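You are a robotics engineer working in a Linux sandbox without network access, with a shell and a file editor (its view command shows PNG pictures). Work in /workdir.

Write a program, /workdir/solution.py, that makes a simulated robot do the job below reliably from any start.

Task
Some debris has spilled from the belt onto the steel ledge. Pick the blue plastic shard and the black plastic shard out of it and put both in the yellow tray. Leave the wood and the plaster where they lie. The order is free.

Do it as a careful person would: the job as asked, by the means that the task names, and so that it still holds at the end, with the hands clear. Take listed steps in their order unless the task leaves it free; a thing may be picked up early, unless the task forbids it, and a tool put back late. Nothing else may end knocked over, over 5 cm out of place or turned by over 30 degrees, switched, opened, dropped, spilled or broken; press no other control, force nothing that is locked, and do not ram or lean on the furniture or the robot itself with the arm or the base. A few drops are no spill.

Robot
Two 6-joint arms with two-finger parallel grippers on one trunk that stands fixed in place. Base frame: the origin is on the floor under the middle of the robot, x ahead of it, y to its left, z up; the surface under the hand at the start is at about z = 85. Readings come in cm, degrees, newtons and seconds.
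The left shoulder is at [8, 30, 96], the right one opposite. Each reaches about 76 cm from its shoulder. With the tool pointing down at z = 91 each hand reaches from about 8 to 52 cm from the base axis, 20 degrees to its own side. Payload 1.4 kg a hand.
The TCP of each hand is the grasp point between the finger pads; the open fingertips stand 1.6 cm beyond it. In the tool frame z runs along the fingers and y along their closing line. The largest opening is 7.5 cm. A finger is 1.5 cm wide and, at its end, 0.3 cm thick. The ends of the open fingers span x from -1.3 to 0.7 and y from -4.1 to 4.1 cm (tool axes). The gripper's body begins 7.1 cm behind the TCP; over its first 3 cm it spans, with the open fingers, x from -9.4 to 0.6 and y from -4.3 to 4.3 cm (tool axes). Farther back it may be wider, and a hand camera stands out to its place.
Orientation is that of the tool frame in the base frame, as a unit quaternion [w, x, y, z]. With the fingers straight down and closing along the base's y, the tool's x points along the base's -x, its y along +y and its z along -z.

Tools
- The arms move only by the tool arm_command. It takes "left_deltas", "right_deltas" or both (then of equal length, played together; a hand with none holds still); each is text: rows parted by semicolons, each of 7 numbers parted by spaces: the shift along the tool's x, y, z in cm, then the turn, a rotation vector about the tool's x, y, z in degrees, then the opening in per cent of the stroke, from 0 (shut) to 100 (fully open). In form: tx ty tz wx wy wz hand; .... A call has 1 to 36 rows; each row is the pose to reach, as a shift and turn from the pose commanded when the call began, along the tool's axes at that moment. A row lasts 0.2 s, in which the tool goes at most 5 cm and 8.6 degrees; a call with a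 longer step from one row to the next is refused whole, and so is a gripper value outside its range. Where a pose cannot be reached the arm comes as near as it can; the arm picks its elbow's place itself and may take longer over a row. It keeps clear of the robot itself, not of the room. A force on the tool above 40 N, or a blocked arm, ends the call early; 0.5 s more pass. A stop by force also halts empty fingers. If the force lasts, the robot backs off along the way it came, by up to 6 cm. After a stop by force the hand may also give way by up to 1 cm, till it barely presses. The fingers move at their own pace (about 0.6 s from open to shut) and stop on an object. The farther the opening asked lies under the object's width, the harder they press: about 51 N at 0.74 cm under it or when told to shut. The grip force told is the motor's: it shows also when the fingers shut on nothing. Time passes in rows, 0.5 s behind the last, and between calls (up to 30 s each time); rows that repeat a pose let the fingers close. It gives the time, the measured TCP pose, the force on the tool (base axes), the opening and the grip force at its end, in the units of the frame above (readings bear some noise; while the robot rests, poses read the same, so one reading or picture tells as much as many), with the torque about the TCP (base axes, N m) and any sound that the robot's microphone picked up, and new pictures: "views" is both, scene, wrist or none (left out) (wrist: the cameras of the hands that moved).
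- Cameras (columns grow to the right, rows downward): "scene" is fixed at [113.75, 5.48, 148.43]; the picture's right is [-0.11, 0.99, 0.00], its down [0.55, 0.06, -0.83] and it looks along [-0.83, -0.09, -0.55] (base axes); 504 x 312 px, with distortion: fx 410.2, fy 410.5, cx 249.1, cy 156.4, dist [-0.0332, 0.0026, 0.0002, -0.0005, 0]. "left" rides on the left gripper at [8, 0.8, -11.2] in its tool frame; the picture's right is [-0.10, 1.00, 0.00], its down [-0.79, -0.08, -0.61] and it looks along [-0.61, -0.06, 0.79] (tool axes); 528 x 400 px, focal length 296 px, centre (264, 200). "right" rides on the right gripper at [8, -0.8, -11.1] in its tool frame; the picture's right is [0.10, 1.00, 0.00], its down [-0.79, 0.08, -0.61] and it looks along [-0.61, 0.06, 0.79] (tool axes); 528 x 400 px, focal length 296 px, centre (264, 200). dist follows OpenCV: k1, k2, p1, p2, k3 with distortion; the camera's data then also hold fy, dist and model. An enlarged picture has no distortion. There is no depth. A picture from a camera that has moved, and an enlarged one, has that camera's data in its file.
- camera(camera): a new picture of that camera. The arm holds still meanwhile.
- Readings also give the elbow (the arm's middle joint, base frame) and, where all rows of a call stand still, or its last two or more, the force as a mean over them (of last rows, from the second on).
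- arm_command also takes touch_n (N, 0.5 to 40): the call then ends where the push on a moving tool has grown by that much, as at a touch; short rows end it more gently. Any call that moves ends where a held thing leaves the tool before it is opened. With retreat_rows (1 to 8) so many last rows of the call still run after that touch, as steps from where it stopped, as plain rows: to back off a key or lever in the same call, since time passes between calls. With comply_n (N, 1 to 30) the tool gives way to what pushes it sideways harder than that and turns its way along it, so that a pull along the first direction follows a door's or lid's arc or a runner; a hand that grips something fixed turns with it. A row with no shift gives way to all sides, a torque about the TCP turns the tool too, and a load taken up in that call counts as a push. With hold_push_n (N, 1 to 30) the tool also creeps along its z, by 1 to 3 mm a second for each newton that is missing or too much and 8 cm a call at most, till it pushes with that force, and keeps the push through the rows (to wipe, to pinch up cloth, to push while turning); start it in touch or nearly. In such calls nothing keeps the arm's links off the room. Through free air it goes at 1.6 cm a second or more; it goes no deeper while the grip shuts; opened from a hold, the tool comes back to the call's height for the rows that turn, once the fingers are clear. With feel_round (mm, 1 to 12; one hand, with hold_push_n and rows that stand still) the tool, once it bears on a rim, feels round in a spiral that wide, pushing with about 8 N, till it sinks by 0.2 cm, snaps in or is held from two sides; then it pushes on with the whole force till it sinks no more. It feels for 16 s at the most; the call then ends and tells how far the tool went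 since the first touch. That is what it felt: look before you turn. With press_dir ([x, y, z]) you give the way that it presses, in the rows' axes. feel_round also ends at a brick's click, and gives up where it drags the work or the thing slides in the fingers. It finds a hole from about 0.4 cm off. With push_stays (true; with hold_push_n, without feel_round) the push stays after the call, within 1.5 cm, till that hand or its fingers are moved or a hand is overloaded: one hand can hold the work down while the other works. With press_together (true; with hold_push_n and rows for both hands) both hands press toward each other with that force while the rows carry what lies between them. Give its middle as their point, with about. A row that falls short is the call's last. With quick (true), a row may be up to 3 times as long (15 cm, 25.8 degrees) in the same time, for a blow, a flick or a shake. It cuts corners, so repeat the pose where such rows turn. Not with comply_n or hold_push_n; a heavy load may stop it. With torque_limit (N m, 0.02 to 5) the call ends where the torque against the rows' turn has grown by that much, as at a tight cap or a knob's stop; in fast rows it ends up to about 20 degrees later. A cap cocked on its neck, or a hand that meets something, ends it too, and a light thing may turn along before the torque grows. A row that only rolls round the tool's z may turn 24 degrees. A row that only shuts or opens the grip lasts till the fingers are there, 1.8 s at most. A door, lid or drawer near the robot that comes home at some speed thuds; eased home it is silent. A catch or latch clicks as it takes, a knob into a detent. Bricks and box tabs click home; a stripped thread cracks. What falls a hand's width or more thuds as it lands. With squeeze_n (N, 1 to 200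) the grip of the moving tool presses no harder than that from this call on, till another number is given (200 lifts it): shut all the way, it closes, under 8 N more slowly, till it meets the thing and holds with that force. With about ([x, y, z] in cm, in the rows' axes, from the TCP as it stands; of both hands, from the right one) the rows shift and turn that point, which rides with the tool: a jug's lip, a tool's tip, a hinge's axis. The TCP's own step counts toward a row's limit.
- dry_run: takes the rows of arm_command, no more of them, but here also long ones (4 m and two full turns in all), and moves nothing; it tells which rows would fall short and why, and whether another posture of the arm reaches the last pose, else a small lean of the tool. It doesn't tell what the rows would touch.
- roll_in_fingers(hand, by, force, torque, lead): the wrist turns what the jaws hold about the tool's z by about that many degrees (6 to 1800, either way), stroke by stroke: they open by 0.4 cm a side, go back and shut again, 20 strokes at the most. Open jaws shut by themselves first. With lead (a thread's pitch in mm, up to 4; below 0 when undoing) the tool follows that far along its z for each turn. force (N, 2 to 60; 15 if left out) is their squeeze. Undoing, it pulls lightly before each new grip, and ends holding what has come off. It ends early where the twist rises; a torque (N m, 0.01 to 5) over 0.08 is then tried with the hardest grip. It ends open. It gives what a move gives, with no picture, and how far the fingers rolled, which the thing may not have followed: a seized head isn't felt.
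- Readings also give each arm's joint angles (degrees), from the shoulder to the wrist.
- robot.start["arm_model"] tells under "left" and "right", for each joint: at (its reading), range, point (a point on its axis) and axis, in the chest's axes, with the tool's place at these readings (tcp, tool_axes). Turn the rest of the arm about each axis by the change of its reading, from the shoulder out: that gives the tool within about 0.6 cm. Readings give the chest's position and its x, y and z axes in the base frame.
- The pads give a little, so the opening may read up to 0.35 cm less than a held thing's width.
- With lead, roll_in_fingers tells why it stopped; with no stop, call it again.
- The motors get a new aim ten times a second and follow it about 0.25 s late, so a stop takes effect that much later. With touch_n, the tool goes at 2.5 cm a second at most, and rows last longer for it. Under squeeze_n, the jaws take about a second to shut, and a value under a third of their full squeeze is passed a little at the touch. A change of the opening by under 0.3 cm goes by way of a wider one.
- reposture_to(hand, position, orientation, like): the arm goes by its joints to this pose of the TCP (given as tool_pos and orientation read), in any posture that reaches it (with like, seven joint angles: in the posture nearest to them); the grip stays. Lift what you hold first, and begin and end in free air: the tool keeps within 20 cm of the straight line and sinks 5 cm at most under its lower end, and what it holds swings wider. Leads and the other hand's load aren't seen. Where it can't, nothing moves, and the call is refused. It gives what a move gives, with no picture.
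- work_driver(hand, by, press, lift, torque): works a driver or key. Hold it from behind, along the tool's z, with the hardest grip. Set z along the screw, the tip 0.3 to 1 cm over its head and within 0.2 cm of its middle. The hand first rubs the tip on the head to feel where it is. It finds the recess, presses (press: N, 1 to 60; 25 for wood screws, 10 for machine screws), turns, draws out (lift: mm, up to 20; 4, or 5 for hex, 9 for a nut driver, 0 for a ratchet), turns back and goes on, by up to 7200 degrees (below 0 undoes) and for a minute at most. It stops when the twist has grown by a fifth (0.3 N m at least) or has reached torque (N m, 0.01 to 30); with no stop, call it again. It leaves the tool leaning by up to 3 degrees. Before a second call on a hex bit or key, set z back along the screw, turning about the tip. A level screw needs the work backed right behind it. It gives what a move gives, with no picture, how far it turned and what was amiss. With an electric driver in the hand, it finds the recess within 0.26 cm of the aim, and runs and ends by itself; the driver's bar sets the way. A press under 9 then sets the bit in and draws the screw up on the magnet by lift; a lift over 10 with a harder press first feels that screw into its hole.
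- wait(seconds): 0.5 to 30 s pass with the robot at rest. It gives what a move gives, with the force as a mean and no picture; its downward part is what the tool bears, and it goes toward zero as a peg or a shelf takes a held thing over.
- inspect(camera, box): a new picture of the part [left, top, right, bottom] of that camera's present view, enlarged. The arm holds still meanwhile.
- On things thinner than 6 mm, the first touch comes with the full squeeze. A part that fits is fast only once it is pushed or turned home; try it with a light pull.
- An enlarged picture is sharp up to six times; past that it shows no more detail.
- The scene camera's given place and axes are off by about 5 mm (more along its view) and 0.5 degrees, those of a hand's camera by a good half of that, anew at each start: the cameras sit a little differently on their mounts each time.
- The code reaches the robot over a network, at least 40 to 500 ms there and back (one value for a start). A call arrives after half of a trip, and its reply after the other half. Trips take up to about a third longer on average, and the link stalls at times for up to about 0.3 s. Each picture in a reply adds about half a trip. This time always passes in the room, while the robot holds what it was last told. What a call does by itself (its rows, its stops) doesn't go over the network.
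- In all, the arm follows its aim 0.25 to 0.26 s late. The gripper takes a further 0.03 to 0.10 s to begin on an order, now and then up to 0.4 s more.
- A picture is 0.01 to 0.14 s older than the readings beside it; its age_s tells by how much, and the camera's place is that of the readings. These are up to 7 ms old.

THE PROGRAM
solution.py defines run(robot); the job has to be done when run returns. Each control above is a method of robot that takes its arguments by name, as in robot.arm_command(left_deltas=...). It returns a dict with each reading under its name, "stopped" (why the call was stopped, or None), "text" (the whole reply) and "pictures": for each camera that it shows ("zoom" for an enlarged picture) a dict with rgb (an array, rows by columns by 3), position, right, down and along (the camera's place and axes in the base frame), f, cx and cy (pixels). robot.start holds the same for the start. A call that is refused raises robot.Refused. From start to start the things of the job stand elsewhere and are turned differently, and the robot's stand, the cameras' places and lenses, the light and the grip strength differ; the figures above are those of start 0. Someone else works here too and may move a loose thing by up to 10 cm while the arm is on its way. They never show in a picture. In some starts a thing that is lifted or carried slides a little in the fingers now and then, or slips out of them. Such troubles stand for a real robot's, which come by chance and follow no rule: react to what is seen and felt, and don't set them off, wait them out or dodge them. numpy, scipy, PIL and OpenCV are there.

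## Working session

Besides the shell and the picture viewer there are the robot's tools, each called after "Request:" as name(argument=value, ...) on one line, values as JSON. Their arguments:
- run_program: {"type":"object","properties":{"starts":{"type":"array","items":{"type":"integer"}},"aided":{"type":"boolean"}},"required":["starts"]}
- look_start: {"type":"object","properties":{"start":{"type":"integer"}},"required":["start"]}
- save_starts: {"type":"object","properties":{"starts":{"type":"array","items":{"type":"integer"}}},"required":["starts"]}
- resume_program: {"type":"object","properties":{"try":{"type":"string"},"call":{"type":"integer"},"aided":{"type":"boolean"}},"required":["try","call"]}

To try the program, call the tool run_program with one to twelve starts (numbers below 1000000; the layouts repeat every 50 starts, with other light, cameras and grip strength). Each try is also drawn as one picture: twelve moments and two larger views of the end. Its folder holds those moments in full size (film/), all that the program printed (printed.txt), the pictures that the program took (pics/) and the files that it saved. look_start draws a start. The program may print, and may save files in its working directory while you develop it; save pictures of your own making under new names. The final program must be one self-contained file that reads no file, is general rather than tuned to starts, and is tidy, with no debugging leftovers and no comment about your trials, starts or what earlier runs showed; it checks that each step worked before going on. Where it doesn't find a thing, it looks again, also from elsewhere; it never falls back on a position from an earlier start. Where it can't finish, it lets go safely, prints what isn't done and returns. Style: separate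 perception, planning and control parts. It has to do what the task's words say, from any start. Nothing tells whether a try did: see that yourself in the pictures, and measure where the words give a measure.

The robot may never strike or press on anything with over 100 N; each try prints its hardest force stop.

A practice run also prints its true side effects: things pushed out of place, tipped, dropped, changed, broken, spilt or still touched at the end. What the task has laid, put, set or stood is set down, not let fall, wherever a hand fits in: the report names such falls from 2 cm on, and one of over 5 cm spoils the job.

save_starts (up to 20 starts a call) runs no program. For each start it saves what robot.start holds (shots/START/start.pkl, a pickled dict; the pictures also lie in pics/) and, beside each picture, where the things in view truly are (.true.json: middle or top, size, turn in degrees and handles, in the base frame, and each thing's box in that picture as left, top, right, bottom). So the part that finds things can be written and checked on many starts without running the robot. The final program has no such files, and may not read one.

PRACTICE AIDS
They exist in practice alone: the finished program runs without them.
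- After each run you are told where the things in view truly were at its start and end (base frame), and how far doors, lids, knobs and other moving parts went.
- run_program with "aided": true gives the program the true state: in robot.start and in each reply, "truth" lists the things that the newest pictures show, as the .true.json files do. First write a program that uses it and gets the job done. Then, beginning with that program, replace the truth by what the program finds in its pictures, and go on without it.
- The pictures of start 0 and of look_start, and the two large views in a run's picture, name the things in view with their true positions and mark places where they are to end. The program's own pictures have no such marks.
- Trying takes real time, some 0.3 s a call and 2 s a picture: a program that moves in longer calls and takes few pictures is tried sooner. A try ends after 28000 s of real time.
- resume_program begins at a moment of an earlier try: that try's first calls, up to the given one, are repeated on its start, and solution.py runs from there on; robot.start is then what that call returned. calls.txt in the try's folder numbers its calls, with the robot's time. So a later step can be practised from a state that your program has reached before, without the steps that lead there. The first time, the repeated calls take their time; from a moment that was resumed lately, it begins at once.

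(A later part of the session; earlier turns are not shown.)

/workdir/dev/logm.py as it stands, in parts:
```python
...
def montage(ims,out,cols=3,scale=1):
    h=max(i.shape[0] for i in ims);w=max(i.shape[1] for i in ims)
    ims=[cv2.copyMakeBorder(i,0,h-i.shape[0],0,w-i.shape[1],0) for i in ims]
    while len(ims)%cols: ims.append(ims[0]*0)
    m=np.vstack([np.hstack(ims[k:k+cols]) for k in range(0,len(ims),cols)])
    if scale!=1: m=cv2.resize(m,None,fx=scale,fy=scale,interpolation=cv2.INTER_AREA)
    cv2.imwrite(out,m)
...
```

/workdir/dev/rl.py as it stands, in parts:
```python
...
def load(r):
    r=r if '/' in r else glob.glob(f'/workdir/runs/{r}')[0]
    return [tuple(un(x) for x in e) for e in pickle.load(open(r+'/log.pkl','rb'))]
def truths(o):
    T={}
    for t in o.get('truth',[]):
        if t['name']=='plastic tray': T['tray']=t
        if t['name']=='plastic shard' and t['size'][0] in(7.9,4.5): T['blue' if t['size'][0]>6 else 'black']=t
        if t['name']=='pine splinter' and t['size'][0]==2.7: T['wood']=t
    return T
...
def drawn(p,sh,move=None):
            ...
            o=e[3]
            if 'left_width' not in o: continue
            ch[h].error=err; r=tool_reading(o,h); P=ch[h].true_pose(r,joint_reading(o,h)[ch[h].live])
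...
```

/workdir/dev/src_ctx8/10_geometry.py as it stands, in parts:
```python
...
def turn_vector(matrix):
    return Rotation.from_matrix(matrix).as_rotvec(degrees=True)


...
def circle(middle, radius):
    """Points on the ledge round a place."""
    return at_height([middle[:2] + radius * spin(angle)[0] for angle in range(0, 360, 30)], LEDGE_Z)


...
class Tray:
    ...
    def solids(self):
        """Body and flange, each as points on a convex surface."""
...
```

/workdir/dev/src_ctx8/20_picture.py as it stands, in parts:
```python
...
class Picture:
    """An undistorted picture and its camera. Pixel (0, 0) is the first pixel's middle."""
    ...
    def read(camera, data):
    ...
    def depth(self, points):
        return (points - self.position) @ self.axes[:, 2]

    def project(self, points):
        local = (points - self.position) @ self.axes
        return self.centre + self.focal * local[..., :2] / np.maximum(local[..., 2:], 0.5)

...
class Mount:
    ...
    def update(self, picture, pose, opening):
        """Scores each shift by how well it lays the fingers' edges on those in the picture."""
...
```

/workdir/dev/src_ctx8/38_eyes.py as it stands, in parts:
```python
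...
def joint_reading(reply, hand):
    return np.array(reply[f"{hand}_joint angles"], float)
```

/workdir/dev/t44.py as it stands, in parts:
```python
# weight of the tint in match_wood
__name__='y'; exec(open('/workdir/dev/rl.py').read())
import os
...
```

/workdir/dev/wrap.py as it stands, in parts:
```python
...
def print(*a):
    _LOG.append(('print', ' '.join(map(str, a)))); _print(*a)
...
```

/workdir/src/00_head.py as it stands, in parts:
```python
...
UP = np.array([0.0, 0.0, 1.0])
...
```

View /workdir/dev/m1.png

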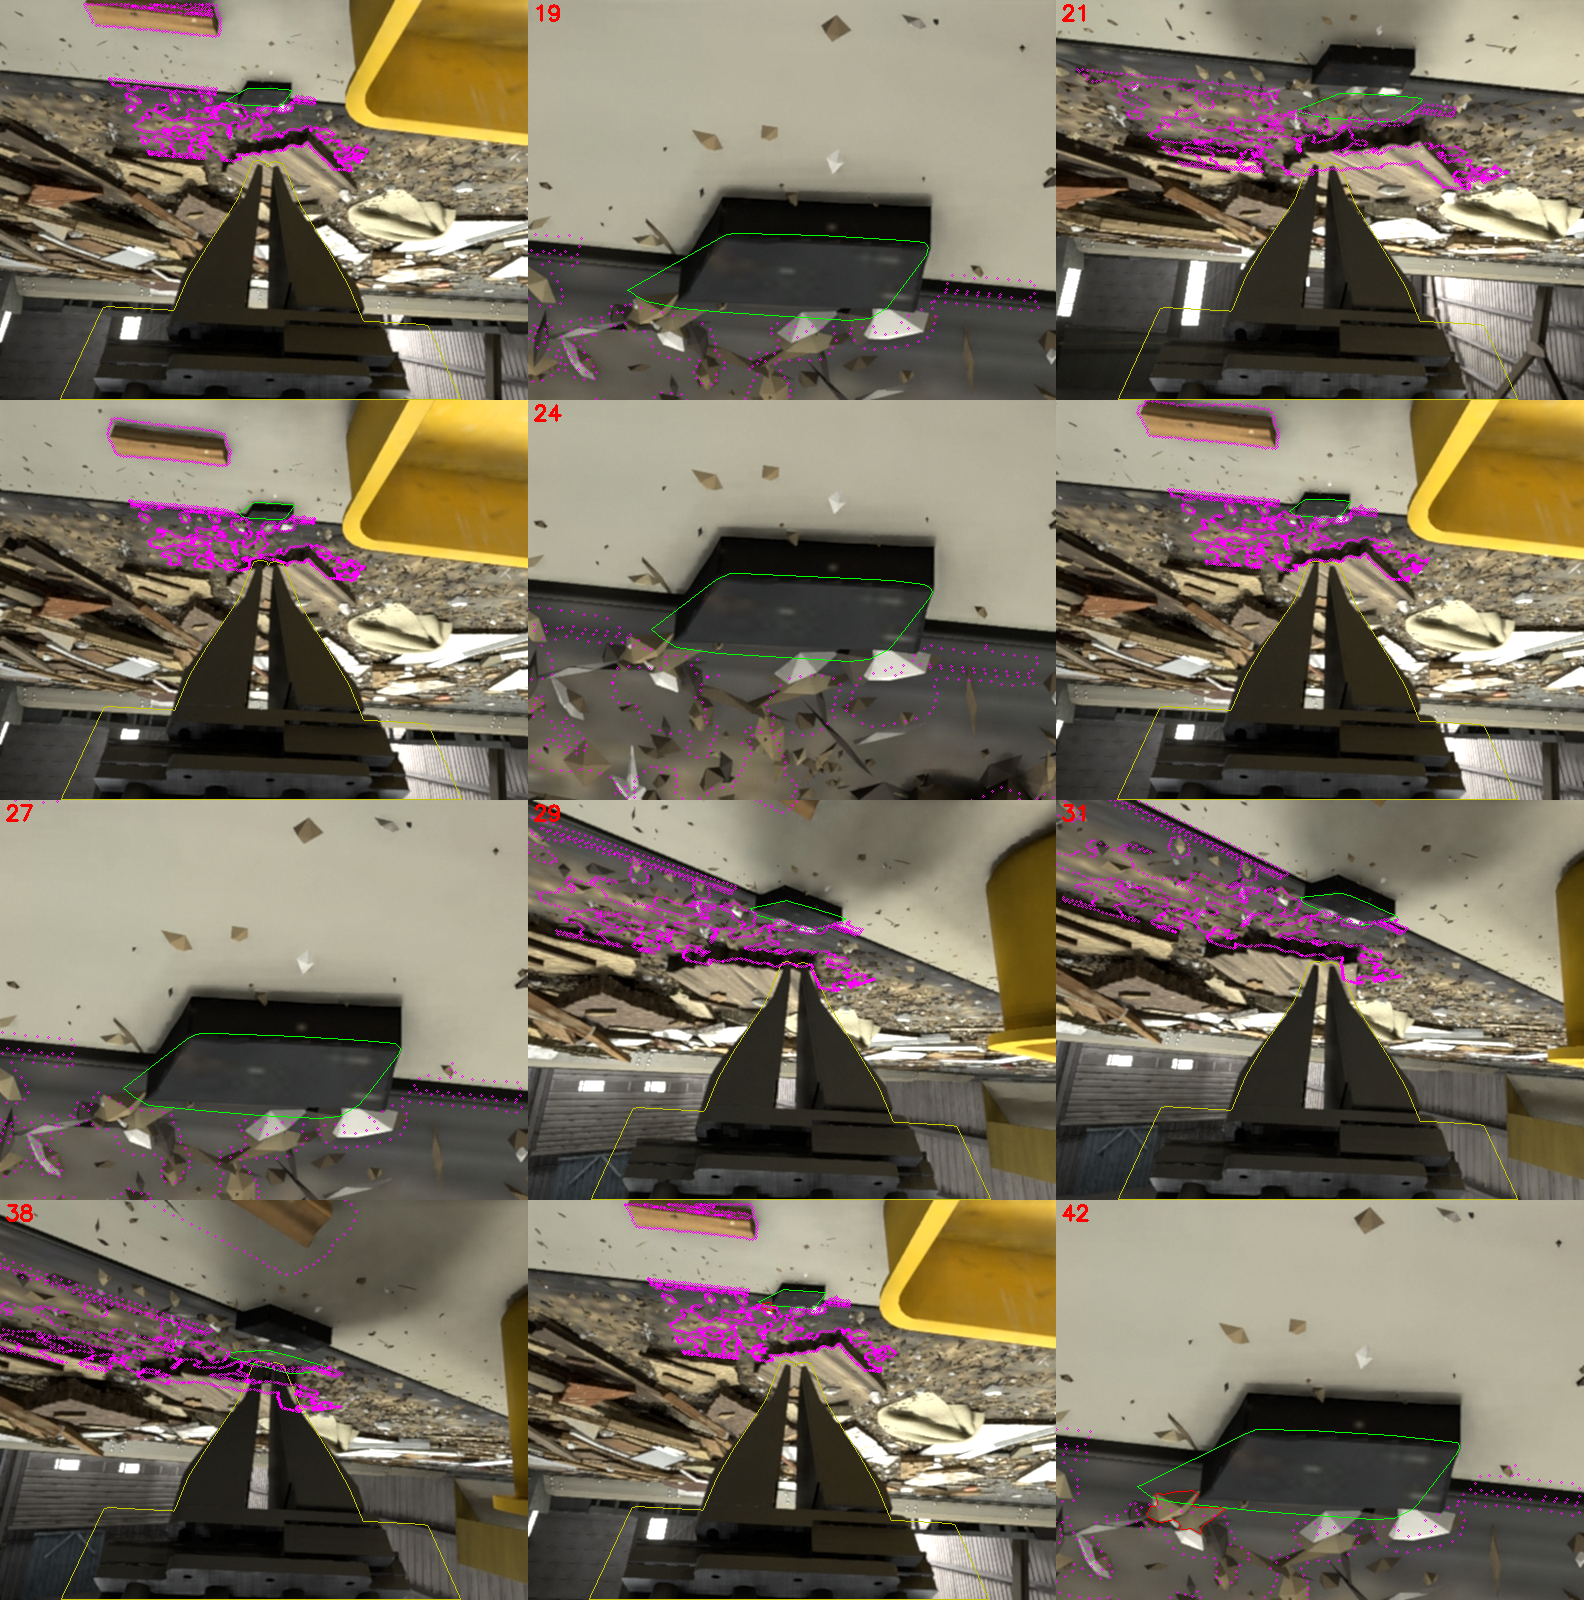

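```bash
cd /workdir; python3 dev/rl.py 032_start35 15 47 | cut -c1-190; python3 dev/rl.py 032_start135 0 260 -q | grep -E "black|GRASP|refind|leads" | cut -c1-200 | head -60
```

```text
15 39s play<follow<go r tip [ 45.52 -30.05 100.54] lag [-0.28 -0.05  0.2 ] [-0.5  0.4 -0.3] w 0.51 F -1.4    blue[55.5, 22.1, 85.1]-140 tray[46.9, -6.0, 88.7]-92 black[64.8, -26.9, 85.4]98 w
16 40s play<rest<look_from r tip [ 45.52 -30.05 100.55] lag [-0.28 -0.05  0.21] [-0.5  0.4 -0.3] w 0.51 F -1.9   
   leads [array([ 65. , -26.4])] 17
   leads [array([56.5, 22.7])] 8
17 57s play<follow<go r tip [ 59.5  -26.46  95.33] lag [-0.18 -0.06  0.5 ] [ 0.2 -0.   0.4] w 0.51 F 4.6   
18 58s play<rest<look_from r tip [ 59.47 -26.47  95.2 ] lag [-0.22 -0.06  0.37] [0.2 0.1 0.4] w 0.51 F 0.9   
   study black (array([ 65.51, -26.83]), array([5.1, 2.1]), 5.2, False)
   GRASP [ 68.06 -28.28  85.  ] y-0p40 op 0.5 SLIDE[-3.5  0.2] cost 34.2 state [47.1 -5.8 88.3 -0.1  1.3 -4.7  0.2 -0.3  0.4 -3.9 -0.1  2.9  0.1  0.2  0.4]
20 77s play<follow<go r tip [ 67.07 -28.03  87.45] lag [-0.98  0.26 -1.04] [-0.1  2.8 -0.2] w 0.51 F -0.3   
21 78s play<rest<track r tip [ 67.83 -28.01  88.12] lag [-0.22  0.27 -0.38] [-0.1  0.8 -0.3] w 0.51 F 0.0   
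   refind None
   ('print', 'black shard: it is no longer where it was')
22 82s play<follow<go r tip [ 57.78 -27.03  95.44] lag [-0.22 -0.2  -1.46] [-0.1  1.6  0.1] w 0.51 F -5.4   
23 82s play<rest<look_from r tip [ 57.85 -27.    95.5 ] lag [-0.15 -0.17 -1.4 ] [-0.1  1.6  0.1] w 0.51 F -4.6   
   study black (array([ 64.83, -26.81]), array([4.6, 2. ]), 4.7, False)
   ('print', 'black shard: there is no way to get at it')
25 100s play<follow<go r tip [ 59.32 -26.77  94.38] lag [-0.18  0.04 -0.45] [-0.2  0.7 -0.2] w 0.51 F 1.3   
26 100s play<rest<look_from r tip [ 59.31 -26.8   94.27] lag [-0.2   0.01 -0.56] [-0.1  0.8 -0.2] w 0.51 F -2.2   
   study black (array([ 65.71, -26.75]), array([4.7, 2.1]), 4.8, False)
   GRASP [ 66.18 -26.75  85.9 ] y30p40 op 0.5 SLIDE[-4.7 -0. ] cost 26.2 state [47.4 -5.8 88.3 -0.2  1.3 -4.6  0.3 -0.3  0.4 -4.2  0.1  3.   0.1  0.3  0.5]
28 115s play<follow<go r tip [ 65.89 -26.72  89.08] lag [-0.28  0.03 -0.32] [-0.2  1.1 -0.3] w 0.51 F 1.2   
29 116s play<rest<track r tip [ 65.97 -26.73  88.92] lag [-0.19  0.02 -0.48] [-0.2  0.9 -0.4] w 0.51 F 0.0   
   refind (array([-0.37, -0.01]), 4.9)
30 119s play<glide<hop r tip [ 65.84 -26.94  88.45] lag [-0.16 -0.21  0.54] [-0.3 -0.6  0.3] w 0.51 F -2.8    black[64.9, -26.9, 85.4]98
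31 120s play<rest<track r tip [ 65.97 -26.94  88.66] lag [-0.02 -0.2   0.75] [-0.3 -0.9  0.3] w 0.51 F -1.5   
   refind (array([-0.52,  0.28]), -5.5)
32 123s play<glide<hop r tip [ 64.85 -26.55  87.67] lag [-0.47 -0.27 -0.22] [-0.2  0.5  0.1] w 0.51 F -2.5   
33 126s play<glide<hop r tip [ 65.46 -26.5   87.91] lag [-0.3  -0.29  0.01] [0.1 0.5 0.2] w 0.51 F -1.5   
34 129s play<glide<hop r tip [ 65.47 -26.52  87.59] lag [-0.13 -0.33 -0.31] [-0.1  0.4  0.2] w 0.51 F -1.2   
35 131s play<glide<shift r tip [ 65.6  -26.44  86.98] lag [ 0.   -0.24  0.37] [-0.1 -0.3  0.3] w 0.51 F 1.4   
36 132s play<glide<shift r tip [ 65.66 -26.44  86.83] lag [ 0.07 -0.25  0.57] [-0.2 -0.4  0.3] w 0.51 F 1.7   
37 133s play<glide<shift r tip [ 65.79 -26.46  86.78] lag [ 0.19 -0.27  0.87] [-0.2 -0.6  0.4] w 0.51 F 2.0   
38 134s play<rest<track r tip [ 65.79 -26.45  86.77] lag [ 0.19 -0.26  0.86] [-0.2 -0.6  0.4] w 0.51 F 2.1   
   refind None
   ('print', 'black shard: it is no longer where it was')
39 136s play<glide<shift r tip [ 65.51 -26.35  89.86] lag [-0.09 -0.16 -0.91] [-0.2  0.8  0.3] w 0.51 F 1.5   
40 139s play<follow<go r tip [ 58.26 -26.96  95.72] lag [ 0.05 -0.21 -1.18] [-0.1  1.1  0.3] w 0.51 F -4.1   
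41 140s play<rest<look_from r tip [ 58.27 -26.95  95.73] lag [ 0.06 -0.2  -1.17] [-0.1  1.1  0.3] w 0.51 F -4.2   
   study black (array([ 65.72, -27.01]), array([5.4, 2.1]), 5.5, True)
   GRASP [ 63.33 -28.69  85.  ] y15p40 op 0.5 SLIDE[3.5 0.5] cost 35.9 state [47.4 -5.7 88.2 -0.2  1.3 -4.6  0.3 -0.3  0.4 -4.   0.1  3.1 -0.1  0.3  0.6]
43 164s play<follow<go r tip [ 63.38 -28.55  88.84] lag [0.06 0.14 0.34] [-0.3 -0.2 -0.6] w 0.51 F 1.3   
44 165s play<rest<track r tip [ 63.37 -28.55  88.83] lag [0.05 0.14 0.33] [-0.3 -0.2 -0.6] w 0.51 F 1.4   
   refind None
   ('print', 'black shard: it is no longer where it was')
45 170s play<follow<go r tip [ 32.89 -41.93 101.22] lag [ 0.06  0.07 -0.07] [ 0.2 -0.2 -0. ] w 0.51 F -1.0   
46 175s play<follow<go l tip [54.61 22.77 93.65] lag [-0.15  0.07  0.46] [-0.   0.2  0.1] w 0.56 F -2.8   
47 176s play<rest<look_from l tip [54.61 22.77 93.66] lag [-0.15  0.07  0.47] [-0.   0.2  0.1] w 0.56 F -1.6   
   leads [] 0
   leads [array([57.1, 22.9])] 8
   ('print', 'black shard: it is not to be seen')
   leads [array([ 65.2, -26.8])] 3
   leads [array([56.7, 22.3])] 8
   study black (array([ 65.2 , -26.79]), array([4.5, 2. ]), 4.6, False)
   GRASP [ 65.67 -26.79  85.9 ] y30p40 op 0.5 SLIDE[-4.7 -0. ] cost 25.5 state [47.2 -5.9 87.5  0.5  0.4 -5.6  0.9 -0.1  0.3 -3.9  0.1  3.1  0.2  0.3  0.2]
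   refind (array([-0.02, -0.14]), 2.5)
   refind (array([-0.16,  0.2 ]), 4.8)
   refind (array([-0.18, -0.11]), -1.5)
   refind (array([-0.1 , -0.03]), -3.6)
   study black (array([ 61.7 , -26.79]), array([4.3, 1.8]), 0.5, False)
   GRASP [ 62.08 -26.79  85.9 ] y30p35 op 0.5 SLIDE[-3.8 -0. ] cost 20.2 state [47.4 -5.9 87.6  0.5  0.5 -5.5  1.  -0.1  0.3 -3.9  0.2  3.   0.3  0.2  0.4]
   refind (array([ 0.01, -0.02]), 1.5)
   refind (array([0.07, 0.26]), 2.0)
   refind (array([-0.16, -0.21]), -1.5)
   refind (array([ 0.19, -0.02]), -0.5)
   study black (array([ 59.17, -26.61]), array([4.3, 1.9]), 0.7, False)
   GRASP [ 59.61 -26.45  85.9 ] y45p30 op 0.5 SLIDE[-4.4 -1.6] cost 9.0 state [47.5 -5.9 87.6  0.5  0.5 -5.6  1.1 -0.1  0.3 -3.7  0.2  3.   0.3  0.2  0.5]
   refind (array([-0.06, -0.24]), 2.2)
   refind (array([0.03, 0.02]), 0.5)
   refind (array([-0.02, -0.14]), -0.7)
   GRASP [57.85 23.08 85.3 ] y-0p24 op 0.5 SLIDE[-4.7 -0. ] cost 7.3 state [47.5 -5.9 87.6  0.7  0.3 -5.6  1.1  0.   0.3 -3.8  0.2  3.   0.2  0.2  0.5]
   refind (array([0.05, 0.12]), -0.1)
   refind (array([-0.07, -0.29]), -0.2)
   refind (array([-0.09, -0.02]), 0.3)
   GRASP [51.62 21.7  85.3 ] y49p4 op 2.7  cost 2.7 state [47.5 -5.9 87.6  0.7  0.  -5.7  1.2  0.1  0.2 -3.8  0.2  3.   0.3  0.2  0.5]
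   refind (array([-0.02,  0.  ]), 0.0)
   refind (array([-0.02, -0.22]), -0.3)
   refind (array([0.11, 0.04]), 0.1)
131 360s play<set_fingers<grip l tip [51.9  21.35 85.3 ] lag [0.15 0.   0.79] [-0.4 -0.6 -0.2] w 1.38 F 1.4    blue[52.1, 22.0, 85.1]-141 tray[46.9, -6.0, 88.7]-92 black[55.9, -27.5, 85.4]99 wood[50.6
   GRASP [53.45 22.09 85.  ] y36p8 op 5.1  cost 2.1 state [47.5 -5.9 87.6  0.7 -0.1 -5.6  1.1  0.1  0.1 -3.8  0.2  3.   0.3  0.1  0.5]
   refind (array([-0.14,  0.07]), 0.1)
   refind (array([-0.04, -0.25]), -0.3)
   refind (array([ 0.01, -0.03]), 0.0)
   study black (array([ 56.14, -27.16]), array([4.3, 1.9]), 1.1, False)
   GRASP [ 55.98 -26.51  85.  ] y-102p-16 op 4.0  cost 9.6 state [47.5 -5.9 87.6  0.8 -0.  -5.6  1.2  0.1  0.1 -3.8  0.2  3.1  0.3  0.1  0.5]
   refind (array([-0.  , -0.11]), -0.5)
   refind (array([-0.05, -0.07]), 0.4)
   refind (array([-0.04,  0.12]), 1.5)
183 482s play<set_fingers<grip r tip [ 55.96 -26.67  85.69] lag [-0.08  0.05  2.37] [ 1.4 -0.9  0. ] w 1.62 F 4.6    black[55.6, -27.8, 85.5]82
185 485s play<set_fingers<grip r tip [ 55.94 -26.66  85.68] lag [-0.1   0.06  2.36] [ 1.4 -0.9  0. ] w 1.61 F 7.2    black[55.6, -27.7, 85.5]82
195 513s play<set_fingers<set_down r tip [ 47.57 -12.2   85.72] lag [0.35 0.28 1.21] [ 0.2 -1.7 -0. ] w 2.48 F 3.7    black[46.3, -11.4, 85.8]-63
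   study black (array([ 46.87, -11.23]), array([4.4, 1.9]), 0.4, False)
   ('print', 'the black shard lies in the tray')
```

```bash
cd /workdir; cat src/30_tray.py; python3 - <<'EOF'
import glob,json,re
seen={}
for f in glob.glob('/workdir/shots/*/**/*.true.json',recursive=True)+glob.glob('/workdir/shots/*/*.true.json'):
    s=int(f.split('/')[3])%50
    d=json.load(open(f)); d=d if isinstance(d,list) else d.get('things',d)
    for t in d:
        if t['name']=='plastic shard' and t['size'][0]==4.5: seen.setdefault(s,{})['k']=t.get('centre',t.get('middle'))[:2]
        if t['name']=='plastic shard' and t['size'][0]==7.9: seen.setdefault(s,{})['b']=t.get('centre',t.get('middle'))[:2]
        if t['name']=='plywood chip' and t['size'][0]>5 and 'p' not in seen.setdefault(s,{}): seen[s]['p']=t.get('centre',t.get('middle'))[:2]
for s in sorted(seen): print(s,seen[s])
EOF
```

```text
def tray_border(picture):
    """Pixels along the tray's own outline, or None if the picture shows too little of it."""
    def plausible(border):
        middle = picture.on_level(border.mean(axis=0), LEDGE_Z + TRAY_HEIGHT / 2)
        return (area(border) > 300 and np.all(middle > WORK_AREA[0] - 15)
                and np.all(middle < WORK_AREA[1] + 15))

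    borders = [b for b in contours(opened(is_yellow(picture.smooth()), 2)) if plausible(b)]
    if not borders or area(borders[0]) < (8 * picture.focal / picture_range(picture)) ** 2:
        return None
    border = np.concatenate([b for b in borders if area(b) > 0.15 * area(borders[0])])
    outermost = polygon_distance(hull(border), border) > -2
    border = border[outermost & in_the_open(border, ~picture.hidden)]
    if len(border) < 40:
        return None
    return border[np.linspace(0, len(border) - 1, min(len(border), 70)).astype(int)].astype(float)


def picture_range(picture):
    """A generous guess of the camera's distance from the things on the ledge."""
    return max(50.0, np.linalg.norm(at_height(WORK_AREA.mean(axis=0), LEDGE_Z) - picture.position))


def tray_misfit(solids, picture, border):
    """By how many pixels the border's points lie outside the tray's outline."""
    distances = [np.full(len(border), 300.0)]
    for solid in solids:
        ahead = solid[picture.depth(solid) > 1]
        if len(ahead) > 2:
            distances.append(polygon_distance(hull(picture.project(ahead)), border))
    return np.min(distances, axis=0) + 1.0      # the border's pixels lie just within the yellow


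class Tracker:
    """Estimates the tray's pose together with the pose errors of the three cameras.

    The state holds the tray's x, y and yaw, and six numbers a camera. Each picture may also be
    a little off by itself.
    """
    SLOTS = {"scene": slice(3, 9), "left": slice(9, 15), "right": slice(15, 21)}
    UNKNOWN_TRAY = [30.0, 30.0, 90.0]
    SCENE_SPREAD, SCENE_WOBBLE = np.repeat([0.5, 0.7], 3), np.repeat([0.03, 0.05], 3)
    HAND_SPREAD, HAND_WOBBLE = np.repeat([3.5, 0.5], 3), np.repeat([0.7, 0.4], 3)

    def __init__(self):
        self.found = False
        self.state = np.zeros(21)
        self.wobble = {camera: np.zeros(6) for camera in self.SLOTS}
        self.spread = np.diag(np.r_[self.UNKNOWN_TRAY, self.SCENE_SPREAD,
                                    self.HAND_SPREAD, self.HAND_SPREAD] ** 2)

    @property
    def tray(self):
        return Tray(self.state[:2].copy(), self.state[2]) if self.found else None

    def error(self, camera):
        """The camera's pose error at the place of its newest picture."""
        return self.state[self.SLOTS[camera]] + self.wobble[camera]

    def update(self, pictures):
        """Takes in pictures of one moment."""
        self.wobble.update((picture.camera, np.zeros(6)) for picture in pictures)
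        sightings = [(p, b) for p in pictures if (b := tray_border(p)) is not None]
        if not sightings:
            return
        fits = [self.fit(sightings, self.state, self.spread)] if self.found else []
        if not fits or fits[0][1] < 0.75:
            loose = self.spread.copy()
            loose[:3] = loose[:, :3] = 0
            loose[:3, :3] = np.diag(self.UNKNOWN_TRAY) ** 2
            for guess in self.guesses(sightings):
                cost, *rest = self.fit(sightings, np.r_[guess, self.state[3:]], loose)
                fits.append((cost + 15, *rest))         # the tray is seldom moved
        _, agreement, state, spread = min(fits, key=lambda fit: fit[0])
        if agreement > 0.55:
            self.found, self.state, self.spread = True, state[:21], spread[:21, :21]
            self.wobble.update(zip((p.camera for p, _ in sightings), state[21:].reshape(-1, 6)))

    def guesses(self, sightings):
        """The likeliest tray poses, by the outline's fit over a coarse set of them."""
        views = [(p.corrected(self.error(p.camera)), b) for p, b in sightings]
        picture, border = max(views, key=lambda view: view[0].camera == "scene")
        middle = centroid(hull(picture.on_level(border, LEDGE_Z + TRAY_HEIGHT / 2)))
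        poses = [np.r_[middle + [x, y], yaw] for x in (-6, 0, 6) for y in (-6, 0, 6)
                 for yaw in range(0, 180, 20)]

        def misfit(pose):
            solids = Tray(pose[:2], pose[2]).solids()
            return sum(np.abs(tray_misfit(solids, p, b)).mean() * picture_range(p)
                       for p, b in views)

        best = sorted(poses, key=misfit)[:2]
        return best + [best[0] + [0, 0, 90]] + ([self.state[:3]] if self.found else [])

    def fit(self, sightings, prior, spread):
        """Robust Gauss-Newton. Gives cost, share of fitting points, new state and its spread."""
        size = len(prior)
        wobble = [self.SCENE_WOBBLE if p.camera == "scene" else self.HAND_WOBBLE
                  for p, _ in sightings]
        belief = np.diag(np.r_[np.zeros(size), np.concatenate(wobble) ** -2.0])
        belief[:size, :size] = np.linalg.inv(spread)
        prior = np.r_[prior, np.zeros(6 * len(sightings))]
        state = prior.copy()
        for tolerance in (60, 40, 25, 15, 10, 6, 4, 2.5, 1.5, 1.5, 1.5):
            normal, slope = belief.copy(), belief @ (state - prior)
            cost, shares = (state - prior) @ slope, []
            solids = [Tray(pose[:2], pose[2]).solids()
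                      for pose in state[:3] + np.r_[np.zeros((1, 3)), 0.01 * np.eye(3)]]
            for k, (picture, border) in enumerate(sightings):
                shared, own = self.SLOTS[picture.camera], slice(size + 6 * k, size + 6 * k + 6)
                error = state[shared] + state[own]
                view = picture.corrected(error)
                misfit = tray_misfit(solids[0], view, border)
                gain = np.zeros((len(state), len(border)))
                gain[:3] = [(tray_misfit(s, view, border) - misfit) / 0.01 for s in solids[1:]]
                gain[shared] = gain[own] = [
                    (tray_misfit(solids[0], picture.corrected(error + step), border) - misfit)
                    / 0.01 for step in 0.01 * np.eye(6)]
                weight = 1 / (tolerance ** 2 + misfit ** 2)
                normal += gain @ (gain * weight).T
                slope += gain @ (weight * misfit)
                cost += np.log1p(np.minimum(np.abs(misfit) / tolerance, 10) ** 2).sum()
                shares.append(np.mean(np.abs(misfit) < 2.5))
            state = state - np.linalg.solve(normal, slope)
        return cost, np.mean(shares), state, np.linalg.inv(normal)


0 {'b': [49.5, 23.1], 'k': [61.4, -23.4], 'p': [59.0, -33.9]}
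1 {'b': [45.3, 30.6], 'k': [45.7, -26.7], 'p': [54.0, -28.9]}
2 {'b': [51.7, 30.7], 'k': [49.0, -21.5], 'p': [54.0, -23.9]}
3 {'b': [41.8, 24.4], 'k': [38.9, -25.1], 'p': [54.0, -33.9]}
4 {'b': [49.1, 27.1], 'k': [47.8, -20.5], 'p': [54.0, -28.9]}
5 {'b': [56.7, 29.9], 'k': [39.3, -19.5], 'p': [54.0, -28.9]}
6 {'b': [40.7, 34.0], 'p': [59.0, -23.9]}
7 {'b': [53.1, 31.5], 'k': [38.4, -17.9], 'p': [54.0, -28.9]}
8 {'b': [46.8, 24.1], 'k': [48.8, -22.7], 'p': [59.0, -33.9]}
9 {'b': [54.1, 19.4], 'k': [51.6, -31.2], 'p': [54.0, -38.9]}
10 {'b': [60.4, 26.7], 'k': [44.5, -21.9]}
11 {'b': [42.8, 24.5], 'k': [45.1, -31.8], 'p': [54.0, -33.9]}
12 {'b': [54.4, 21.4], 'k': [59.8, -34.9], 'p': [64.0, -38.9]}
13 {'b': [53.9, 36.5], 'k': [54.4, -15.8], 'p': [54.0, -23.9]}
14 {'b': [52.4, 38.9], 'k': [44.6, -10.7], 'p': [54.0, -23.9]}
15 {'b': [56.6, 34.9], 'k': [58.1, -16.8], 'p': [59.0, -23.9]}
16 {'b': [64.3, 29.0], 'k': [56.6, -21.0], 'p': [59.0, -33.9]}
17 {'b': [48.8, 27.6], 'k': [47.6, -36.5], 'p': [59.0, -33.9]}
18 {'b': [49.2, 18.3], 'k': [67.3, -26.9], 'p': [64.0, -38.9]}
19 {'b': [46.3, 30.0], 'k': [49.2, -15.6], 'p': [54.0, -28.9]}
```

```bash
cd /workdir; python3 dev/rl.py 032_start35 43 126 -q | grep -E "black|refind|GRASP" | cut -c1-180 | tail -14; cat > dev/t45.py <<'EOF'
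# show all black refinds of a run, with the tray drawn and the true shard marked
__name__='y'; exec(open('/workdir/dev/rl.py').read())
L=load(sys.argv[1]); ims=[]; T={}
for e in L:
    if e[0]=='call':
        n=e[4]; T.update(truths(e[3]))
        if 'left_width' in e[3]: o=e[3]
    if e[0]=='>play': h,aim,err=e[1]
    if e[0]=='refind' and e[1][1].kind.colour=='black' or e[0]=='study' and e[2].kind.colour=='black':
        p,sh=(e[1][0],e[2]) if e[0]=='study' else e[1]
        im=drawn(p,replace(sh,clutter=sh.clutter[:0]))
        tr=Tray(np.array(T['tray']['centre'][:2]),T['tray']['yaw'])
        for s in tr.solids():
            for q in p.project(s[p.depth(s)>2]): cv2.circle(im,np.int32(q),1,(255,0,0))
        c=np.array(T['black']['centre']); cv2.circle(im,np.int32(p.project(c+.45*UP)),3,(0,0,255),-1)
        raw=Picture.read(h,o['pictures'][h]); d=turn_vector(p.axes@raw.axes.T)@raw.axes
        print(n,e[0],'cam',p.position.round(1),'corr(right,down,along)',d.round(1),'shift',(p.position-raw.position).round(2),'joints',o[h+'_joint angles'],o['pictures'][h].get('age_s'), e[2] is not None)
        cv2.putText(im,str(n),(5,20),0,.7,(0,0,255),2); ims.append(im)
montage(ims[:12],'/workdir/dev/m1.png',3)
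EOF
python3 dev/t45.py 032_start35
```

```text
   refind (array([-0.2 , -0.13]), 0.1)
80 252s play<set_fingers<grip l tip [52.67 21.87 85.7 ] lag [-0.01  0.15  0.47] [-0.1 -0.2  0.2] w 1.39 F 2.8    blue[53.0, 22.0, 85.1]-141 tray[46.9, -6.0, 88.7]-92 black[64.9, -2
   GRASP [53.33 22.21 85.  ] y24p8 op 5.3  cost 3.4 state [47.4 -5.8 88.2  0.5 -0.  -5.1  0.5  0.4  0.3 -3.7  0.2  3.1 -0.   0.2  0.7]
   refind (array([ 0.18, -0.02]), 0.2)
   refind (array([-0.  , -0.22]), -0.1)
   refind (array([-0.24, -0.09]), -0.1)
   study black (array([ 65.74, -26.98]), array([5.3, 2.1]), 5.4, False)
   GRASP [ 63.34 -28.66  85.  ] y15p40 op 0.5 SLIDE[3.5 0.5] cost 37.4 state [47.4 -5.8 88.1  0.7  0.1 -5.2  0.6  0.4  0.3 -3.8  0.2  3.2 -0.1  0.1  0.7]
   refind None
   ('print', 'black shard: it is no longer where it was')
   study black (array([ 65.78, -26.92]), array([5.3, 2.1]), 5.4, False)
   GRASP [ 63.35 -28.58  85.  ] y-0p40 op 0.5 SLIDE[3.5 0.4] cost 38.8 state [47.4 -5.8 88.1  0.7  0.1 -5.3  0.6  0.4  0.3 -3.7  0.2  3.2 -0.1  0.2  0.8]
   refind None
   ('print', 'black shard: it is no longer where it was')
19 study cam [ 46.5 -27.4 102.3] corr(right,down,along) [-4.3 -2.3  2.3] shift [-0.56  0.57 -0.63] joints [3.9, 50.5, 0.0, 36.9, 66.6, 91.6, 0.5] 0.028 True
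21 refind cam [ 54.1 -29.   92.9] corr(right,down,along) [-3.9 -2.2  2.2] shift [-0.28  0.47 -0.85] joints [2.1, 69.1, 0.0, 21.2, 54.9, 91.4, -1.3] 0.034 False
24 study cam [ 44.7 -27.8 102.8] corr(right,down,along) [-4.2 -2.6  2.1] shift [-1.    0.61 -0.82] joints [3.7, 46.8, 0.0, 42.3, 66.4, 91.8, 0.1] 0.021 True
27 study cam [ 46.8 -27.7 101.8] corr(right,down,along) [-4.3 -2.2  2. ] shift [-0.74  0.64 -0.52] joints [3.5, 53.9, 0.0, 32.1, 69.0, 91.4, 0.1] 0.046 True
29 refind cam [ 53.8 -34.6  93.9] corr(right,down,along) [-2.7 -2.3  0.7] shift [-1.27  0.39 -0.36] joints [-0.9, 67.9, 0.0, 21.2, 60.4, 70.8, -27.3] 0.032 True
31 refind cam [ 54.4 -34.8  93. ] corr(right,down,along) [-2.7 -2.4  0.6] shift [-1.21  0.38 -0.38] joints [-0.9, 60.5, 0.0, 37.5, 47.9, 70.6, -28.3] 0.053 True
38 refind cam [ 54.2 -34.2  91.3] corr(right,down,along) [-2.8 -2.4  0.7] shift [-1.22  0.38 -0.39] joints [-0.3, 60.1, 0.0, 42.3, 43.9, 71.5, -27.3] 0.048 False
42 study cam [ 46.1 -27.9 103. ] corr(right,down,along) [-4.3 -2.4  2.4] shift [-0.81  0.45 -0.43] joints [3.7, 51.0, 0.0, 34.9, 68.5, 91.9, -0.2] 0.054 True
44 refind cam [ 50.5 -32.7  94. ] corr(right,down,along) [-2.6 -2.6  1.2] shift [-0.28  0.67  0.06] joints [-0.5, 48.1, 0.0, 60.0, 37.1, 80.5, -14.8] 0.034 False
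119 study cam [ 47.  -28.2 101.9] corr(right,down,along) [-4.2 -2.7  2.4] shift [-0.66  0.54 -0.31] joints [3.1, 50.8, 0.0, 37.6, 64.3, 90.9, -0.7] 0.047 True
121 refind cam [ 50.3 -32.9  93.7] corr(right,down,along) [-2.8 -2.4  1.3] shift [-0.33  0.52  0.08] joints [-0.5, 48.1, 0.0, 60.9, 36.8, 80.3, -15.3] 0.052 False
124 study cam [ 47.3 -28.2 101.2] corr(right,down,along) [-4.1 -2.6  2. ] shift [-0.64  0.6  -0.25] joints [3.1, 51.7, 0.0, 38.1, 63.6, 91.3, -0.7] 0.031 True
126 refind cam [ 49.8 -29.2  93.2] corr(right,down,along) [-2.8 -2.7  2.5] shift [-0.12  0.72  0.01] joints [1.7, 47.6, 0.0, 62.8, 34.3, 90.7, -1.7] 0.037 False
```

View /workdir/dev/m1.png

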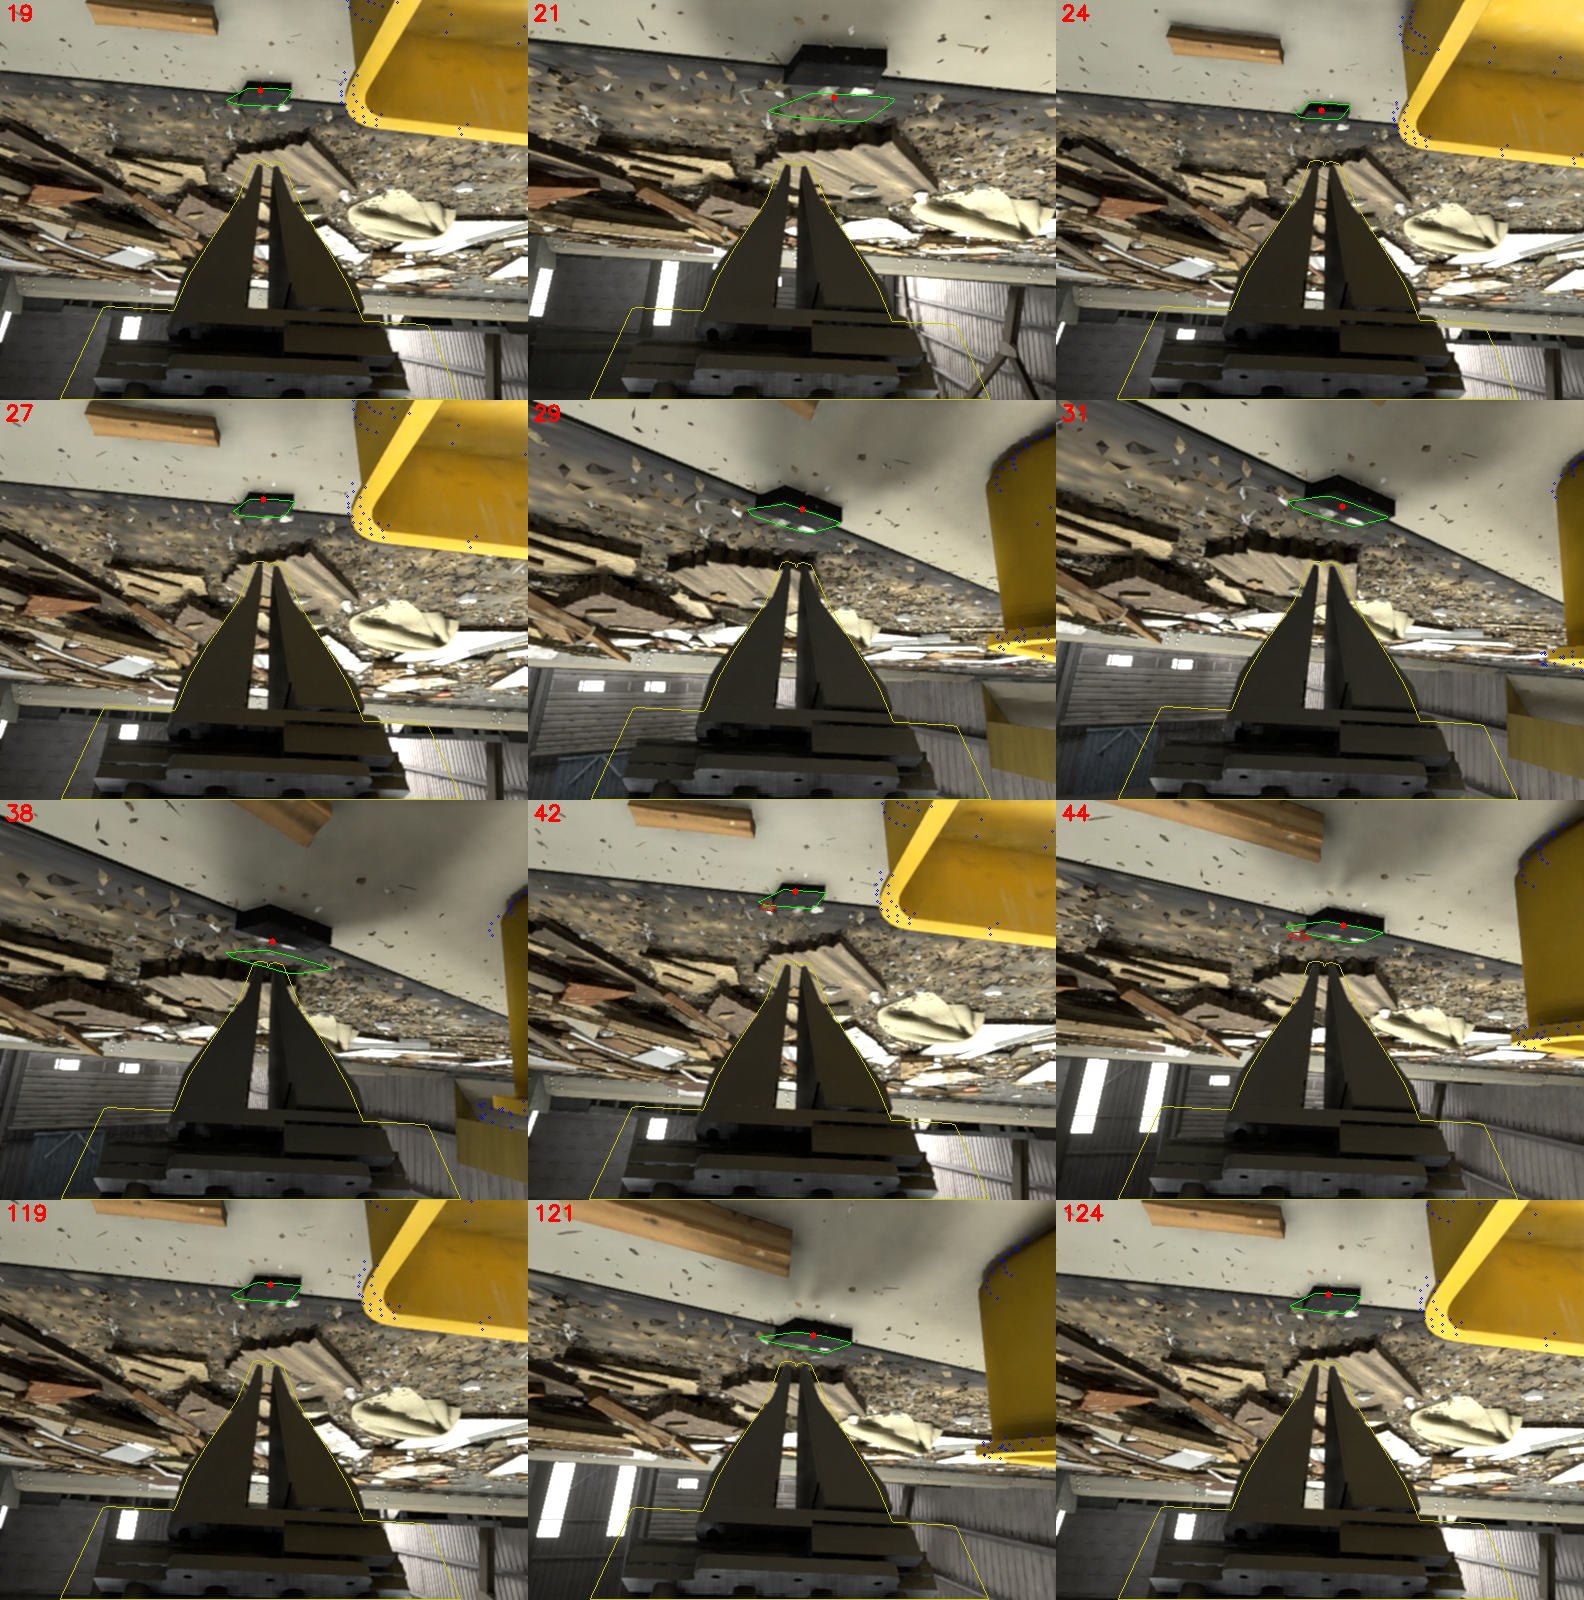

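```bash
cd /workdir; cat dev/t38.py; python3 dev/rl.py 032_start85 0 300 -q | grep -E "black|leads" | cut -c1-150 | head -30; cat dev/resume_tail.py dev/hook_tail.py | head -70
```

```text
# why is the black shard rejected
__name__='y'; exec(open('/workdir/dev/rl.py').read())
L=load(sys.argv[1]); eyes=Eyes({h:Chain(L[0][3],h) for h in SIDES}); kind=SHARDS[0]; c=np.array(truths(L[0][3])['black']['centre']); ims=[]
for e in L:
    if e[0]!='call' or not e[3].get('pictures') or e[4]>int(sys.argv[2]) or 'zoom' in e[3]['pictures']: continue
    for cam,p in eyes.pictures(e[3],e[4]>0).items():
        px=p.project(c)
        if not((px>5).all() and (px<np.array(p.rgb.shape[1::-1])-5).all() and not p.hidden[int(px[1]),int(px[0])] and p.depth(c)>2): continue
        view=TopView(p,WORK_AREA,85.45,.1); rough=sharp_edges(view); s=f'{e[4]} {cam}: '
        ij=np.int32((c[:2]-view.corner)/.1); im=np.uint8(view.rgb[...,::-1]).copy()
        for m,mask in enumerate(shard_masks(view,kind)):
            cv2.drawContours(im,[b[:,None] for b in contours(mask)],-1,((0,255,0),(0,0,255),(255,0,0),(255,0,255))[m],1)
            for border in contours(mask):
                blob=view.places(border)
                if len(blob)<5 or np.linalg.norm(blob-c[:2],axis=1).min()>2.5: continue
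                s+=f' [m{m} area {area(blob)/(kind.length*kind.width):.1f}'
                if .15<area(blob)/(kind.length*kind.width)<5:
                    o=footprint(p,hull(blob),85,kind.thickness)
                    s+=f' ext{np.round(extent(o),1)} open{in_the_open(border,view.seen).mean():.2f} cvx{area(blob)/area(hull(blob)):.2f} rough{rough[tuple(border.T[::-1])].mean():.2f} col{has_colour(view,blob,kind)} g{ground_doubt(view,rough,blob,kind)}'
                s+=']'
        print(s); im=cv2.resize(im[ij[1]-60:ij[1]+60,ij[0]-60:ij[0]+60],None,fx=2,fy=2); cv2.putText(im,f'{e[4]} {cam}',(3,14),0,.5,(0,255,255)); ims.append(im)
montage(ims,'/workdir/dev/m2.png',6)
   leads [array([ 65.7, -26.2])] 15
   leads [array([57. , 22.6])] 8
   study black (array([ 65.7 , -26.61]), array([5. , 2.1]), 5.3, False)
   ('print', 'black shard: it is not to be seen')
   leads [array([ 67. , -26.2]), array([58.4, 42.1])] 4
   leads [array([56.4, 22.4])] 8
   ('print', 'black shard: it is not to be seen')
   leads [] 0
   leads [array([56.6, 22.5])] 10
   ('print', 'black shard: it is not to be seen')
131 390s play<set_fingers<grip l tip [52.2  21.55 85.32] lag [0.1  0.07 0.57] [-0.3 -0.3  0. ] w 1.38 F 1.7    blue[52.7, 22.7, 85.1]-139 tray[46.9, -
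   leads [array([ 66.8, -25.9])] 3
   leads [array([44.3,  2.8])] 8
   ('print', 'black shard: it is not to be seen')
   leads [array([ 67. , -26.4])] 1
   leads [array([44. ,  3.1])] 9
   study black (array([ 67.13, -26.37]), array([4., 2.]), 4.8, False)
   study black (array([ 61.9 , -26.33]), array([4.3, 1.8]), 0.7, False)
244 679s play<set_fingers<grip r tip [ 62.08 -26.02  85.56] lag [ 0.06 -0.02  0.24] [ 0.7 -0.4  0.1] w 1.64 F 2.8    black[61.1, -27.1, 85.4]69
256 708s play<set_fingers<set_down r tip [ 47.11 -12.28  85.74] lag [-0.23  0.08  0.64] [-1.   0.2  0.4] w 2.51 F 5.0    blue[42.9, 2.9, 85.5]149 tray
   study black (array([ 46.58, -11.42]), array([4.4, 1.9]), 0.4, False)
   ('print', 'the black shard lies in the tray')
class _Replay:
    def __init__(s, r):
        L = [e for e in _pickle.load(open('/workdir/runs/%s/log.pkl' % _RUN, 'rb')) if e[0] == 'call']
        s._r = r; s.start = L[0][3]; s.Refused = r.Refused; s.q = L[1:_N + 1]; s.n = _N
    def __getattr__(s, n):
        def f(**k):
            s.n += not s.q
            if s.n > _END: raise RuntimeError('dev: end')
            return s.q.pop(0)[3] if s.q else getattr(s._r, n)(**k)
        return f
_run2 = run
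def run(robot): _run2(_Replay(robot))

# ---- dev hooks: lose each shard once on its way, and pretend the wood lay elsewhere
_go, _see, _S = Job.go, Job.see_to_wood, {}
def _hooked_go(s, arm, goal):
    import inspect
    if arm.load is None or inspect.stack(0)[1].function != 'put_in_tray' or arm.hand in _S: return _go(s, arm, goal)
    _S[arm.hand] = 1; rng = _S.setdefault('rng', np.random.default_rng(int(abs(arm.robot.start['left_tool_pos'][0]) * 1000) % 9973))
    c = s.planner(arm).route(arm.angles, goal, arm.points, station(arm.hand, *PARK)); share = rng.uniform(0.15, 0.9) * (len(c) - 1); k = int(share)
    arm.follow([*c[:k + 1], c[k] + (share - k) * (c[k + 1] - c[k])])
    arm.set_fingers(arm.width + 1.5); arm.set_fingers(0)
    raise Setback(f'hook: dropped at {arm.pose.tip.round(1)}')
def _hooked_see(s):
    if 'wood' not in _S:
        _S['wood'] = 1; rng = _S.setdefault('rng', np.random.default_rng(1)); m = centroid(s.wood_home); a = rng.choice([0, 45, -70, 150]); d = rng.uniform(3, 5) * spin(rng.uniform(90, 270))[:, 0]
        s.wood_home = (s.wood_home - m) @ spin(a).T + m + d; print('hook: wood home', m.round(1), '+', d.round(1), a)
    _see(s)
Job.go, Job.see_to_wood = _hooked_go, _hooked_see
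```

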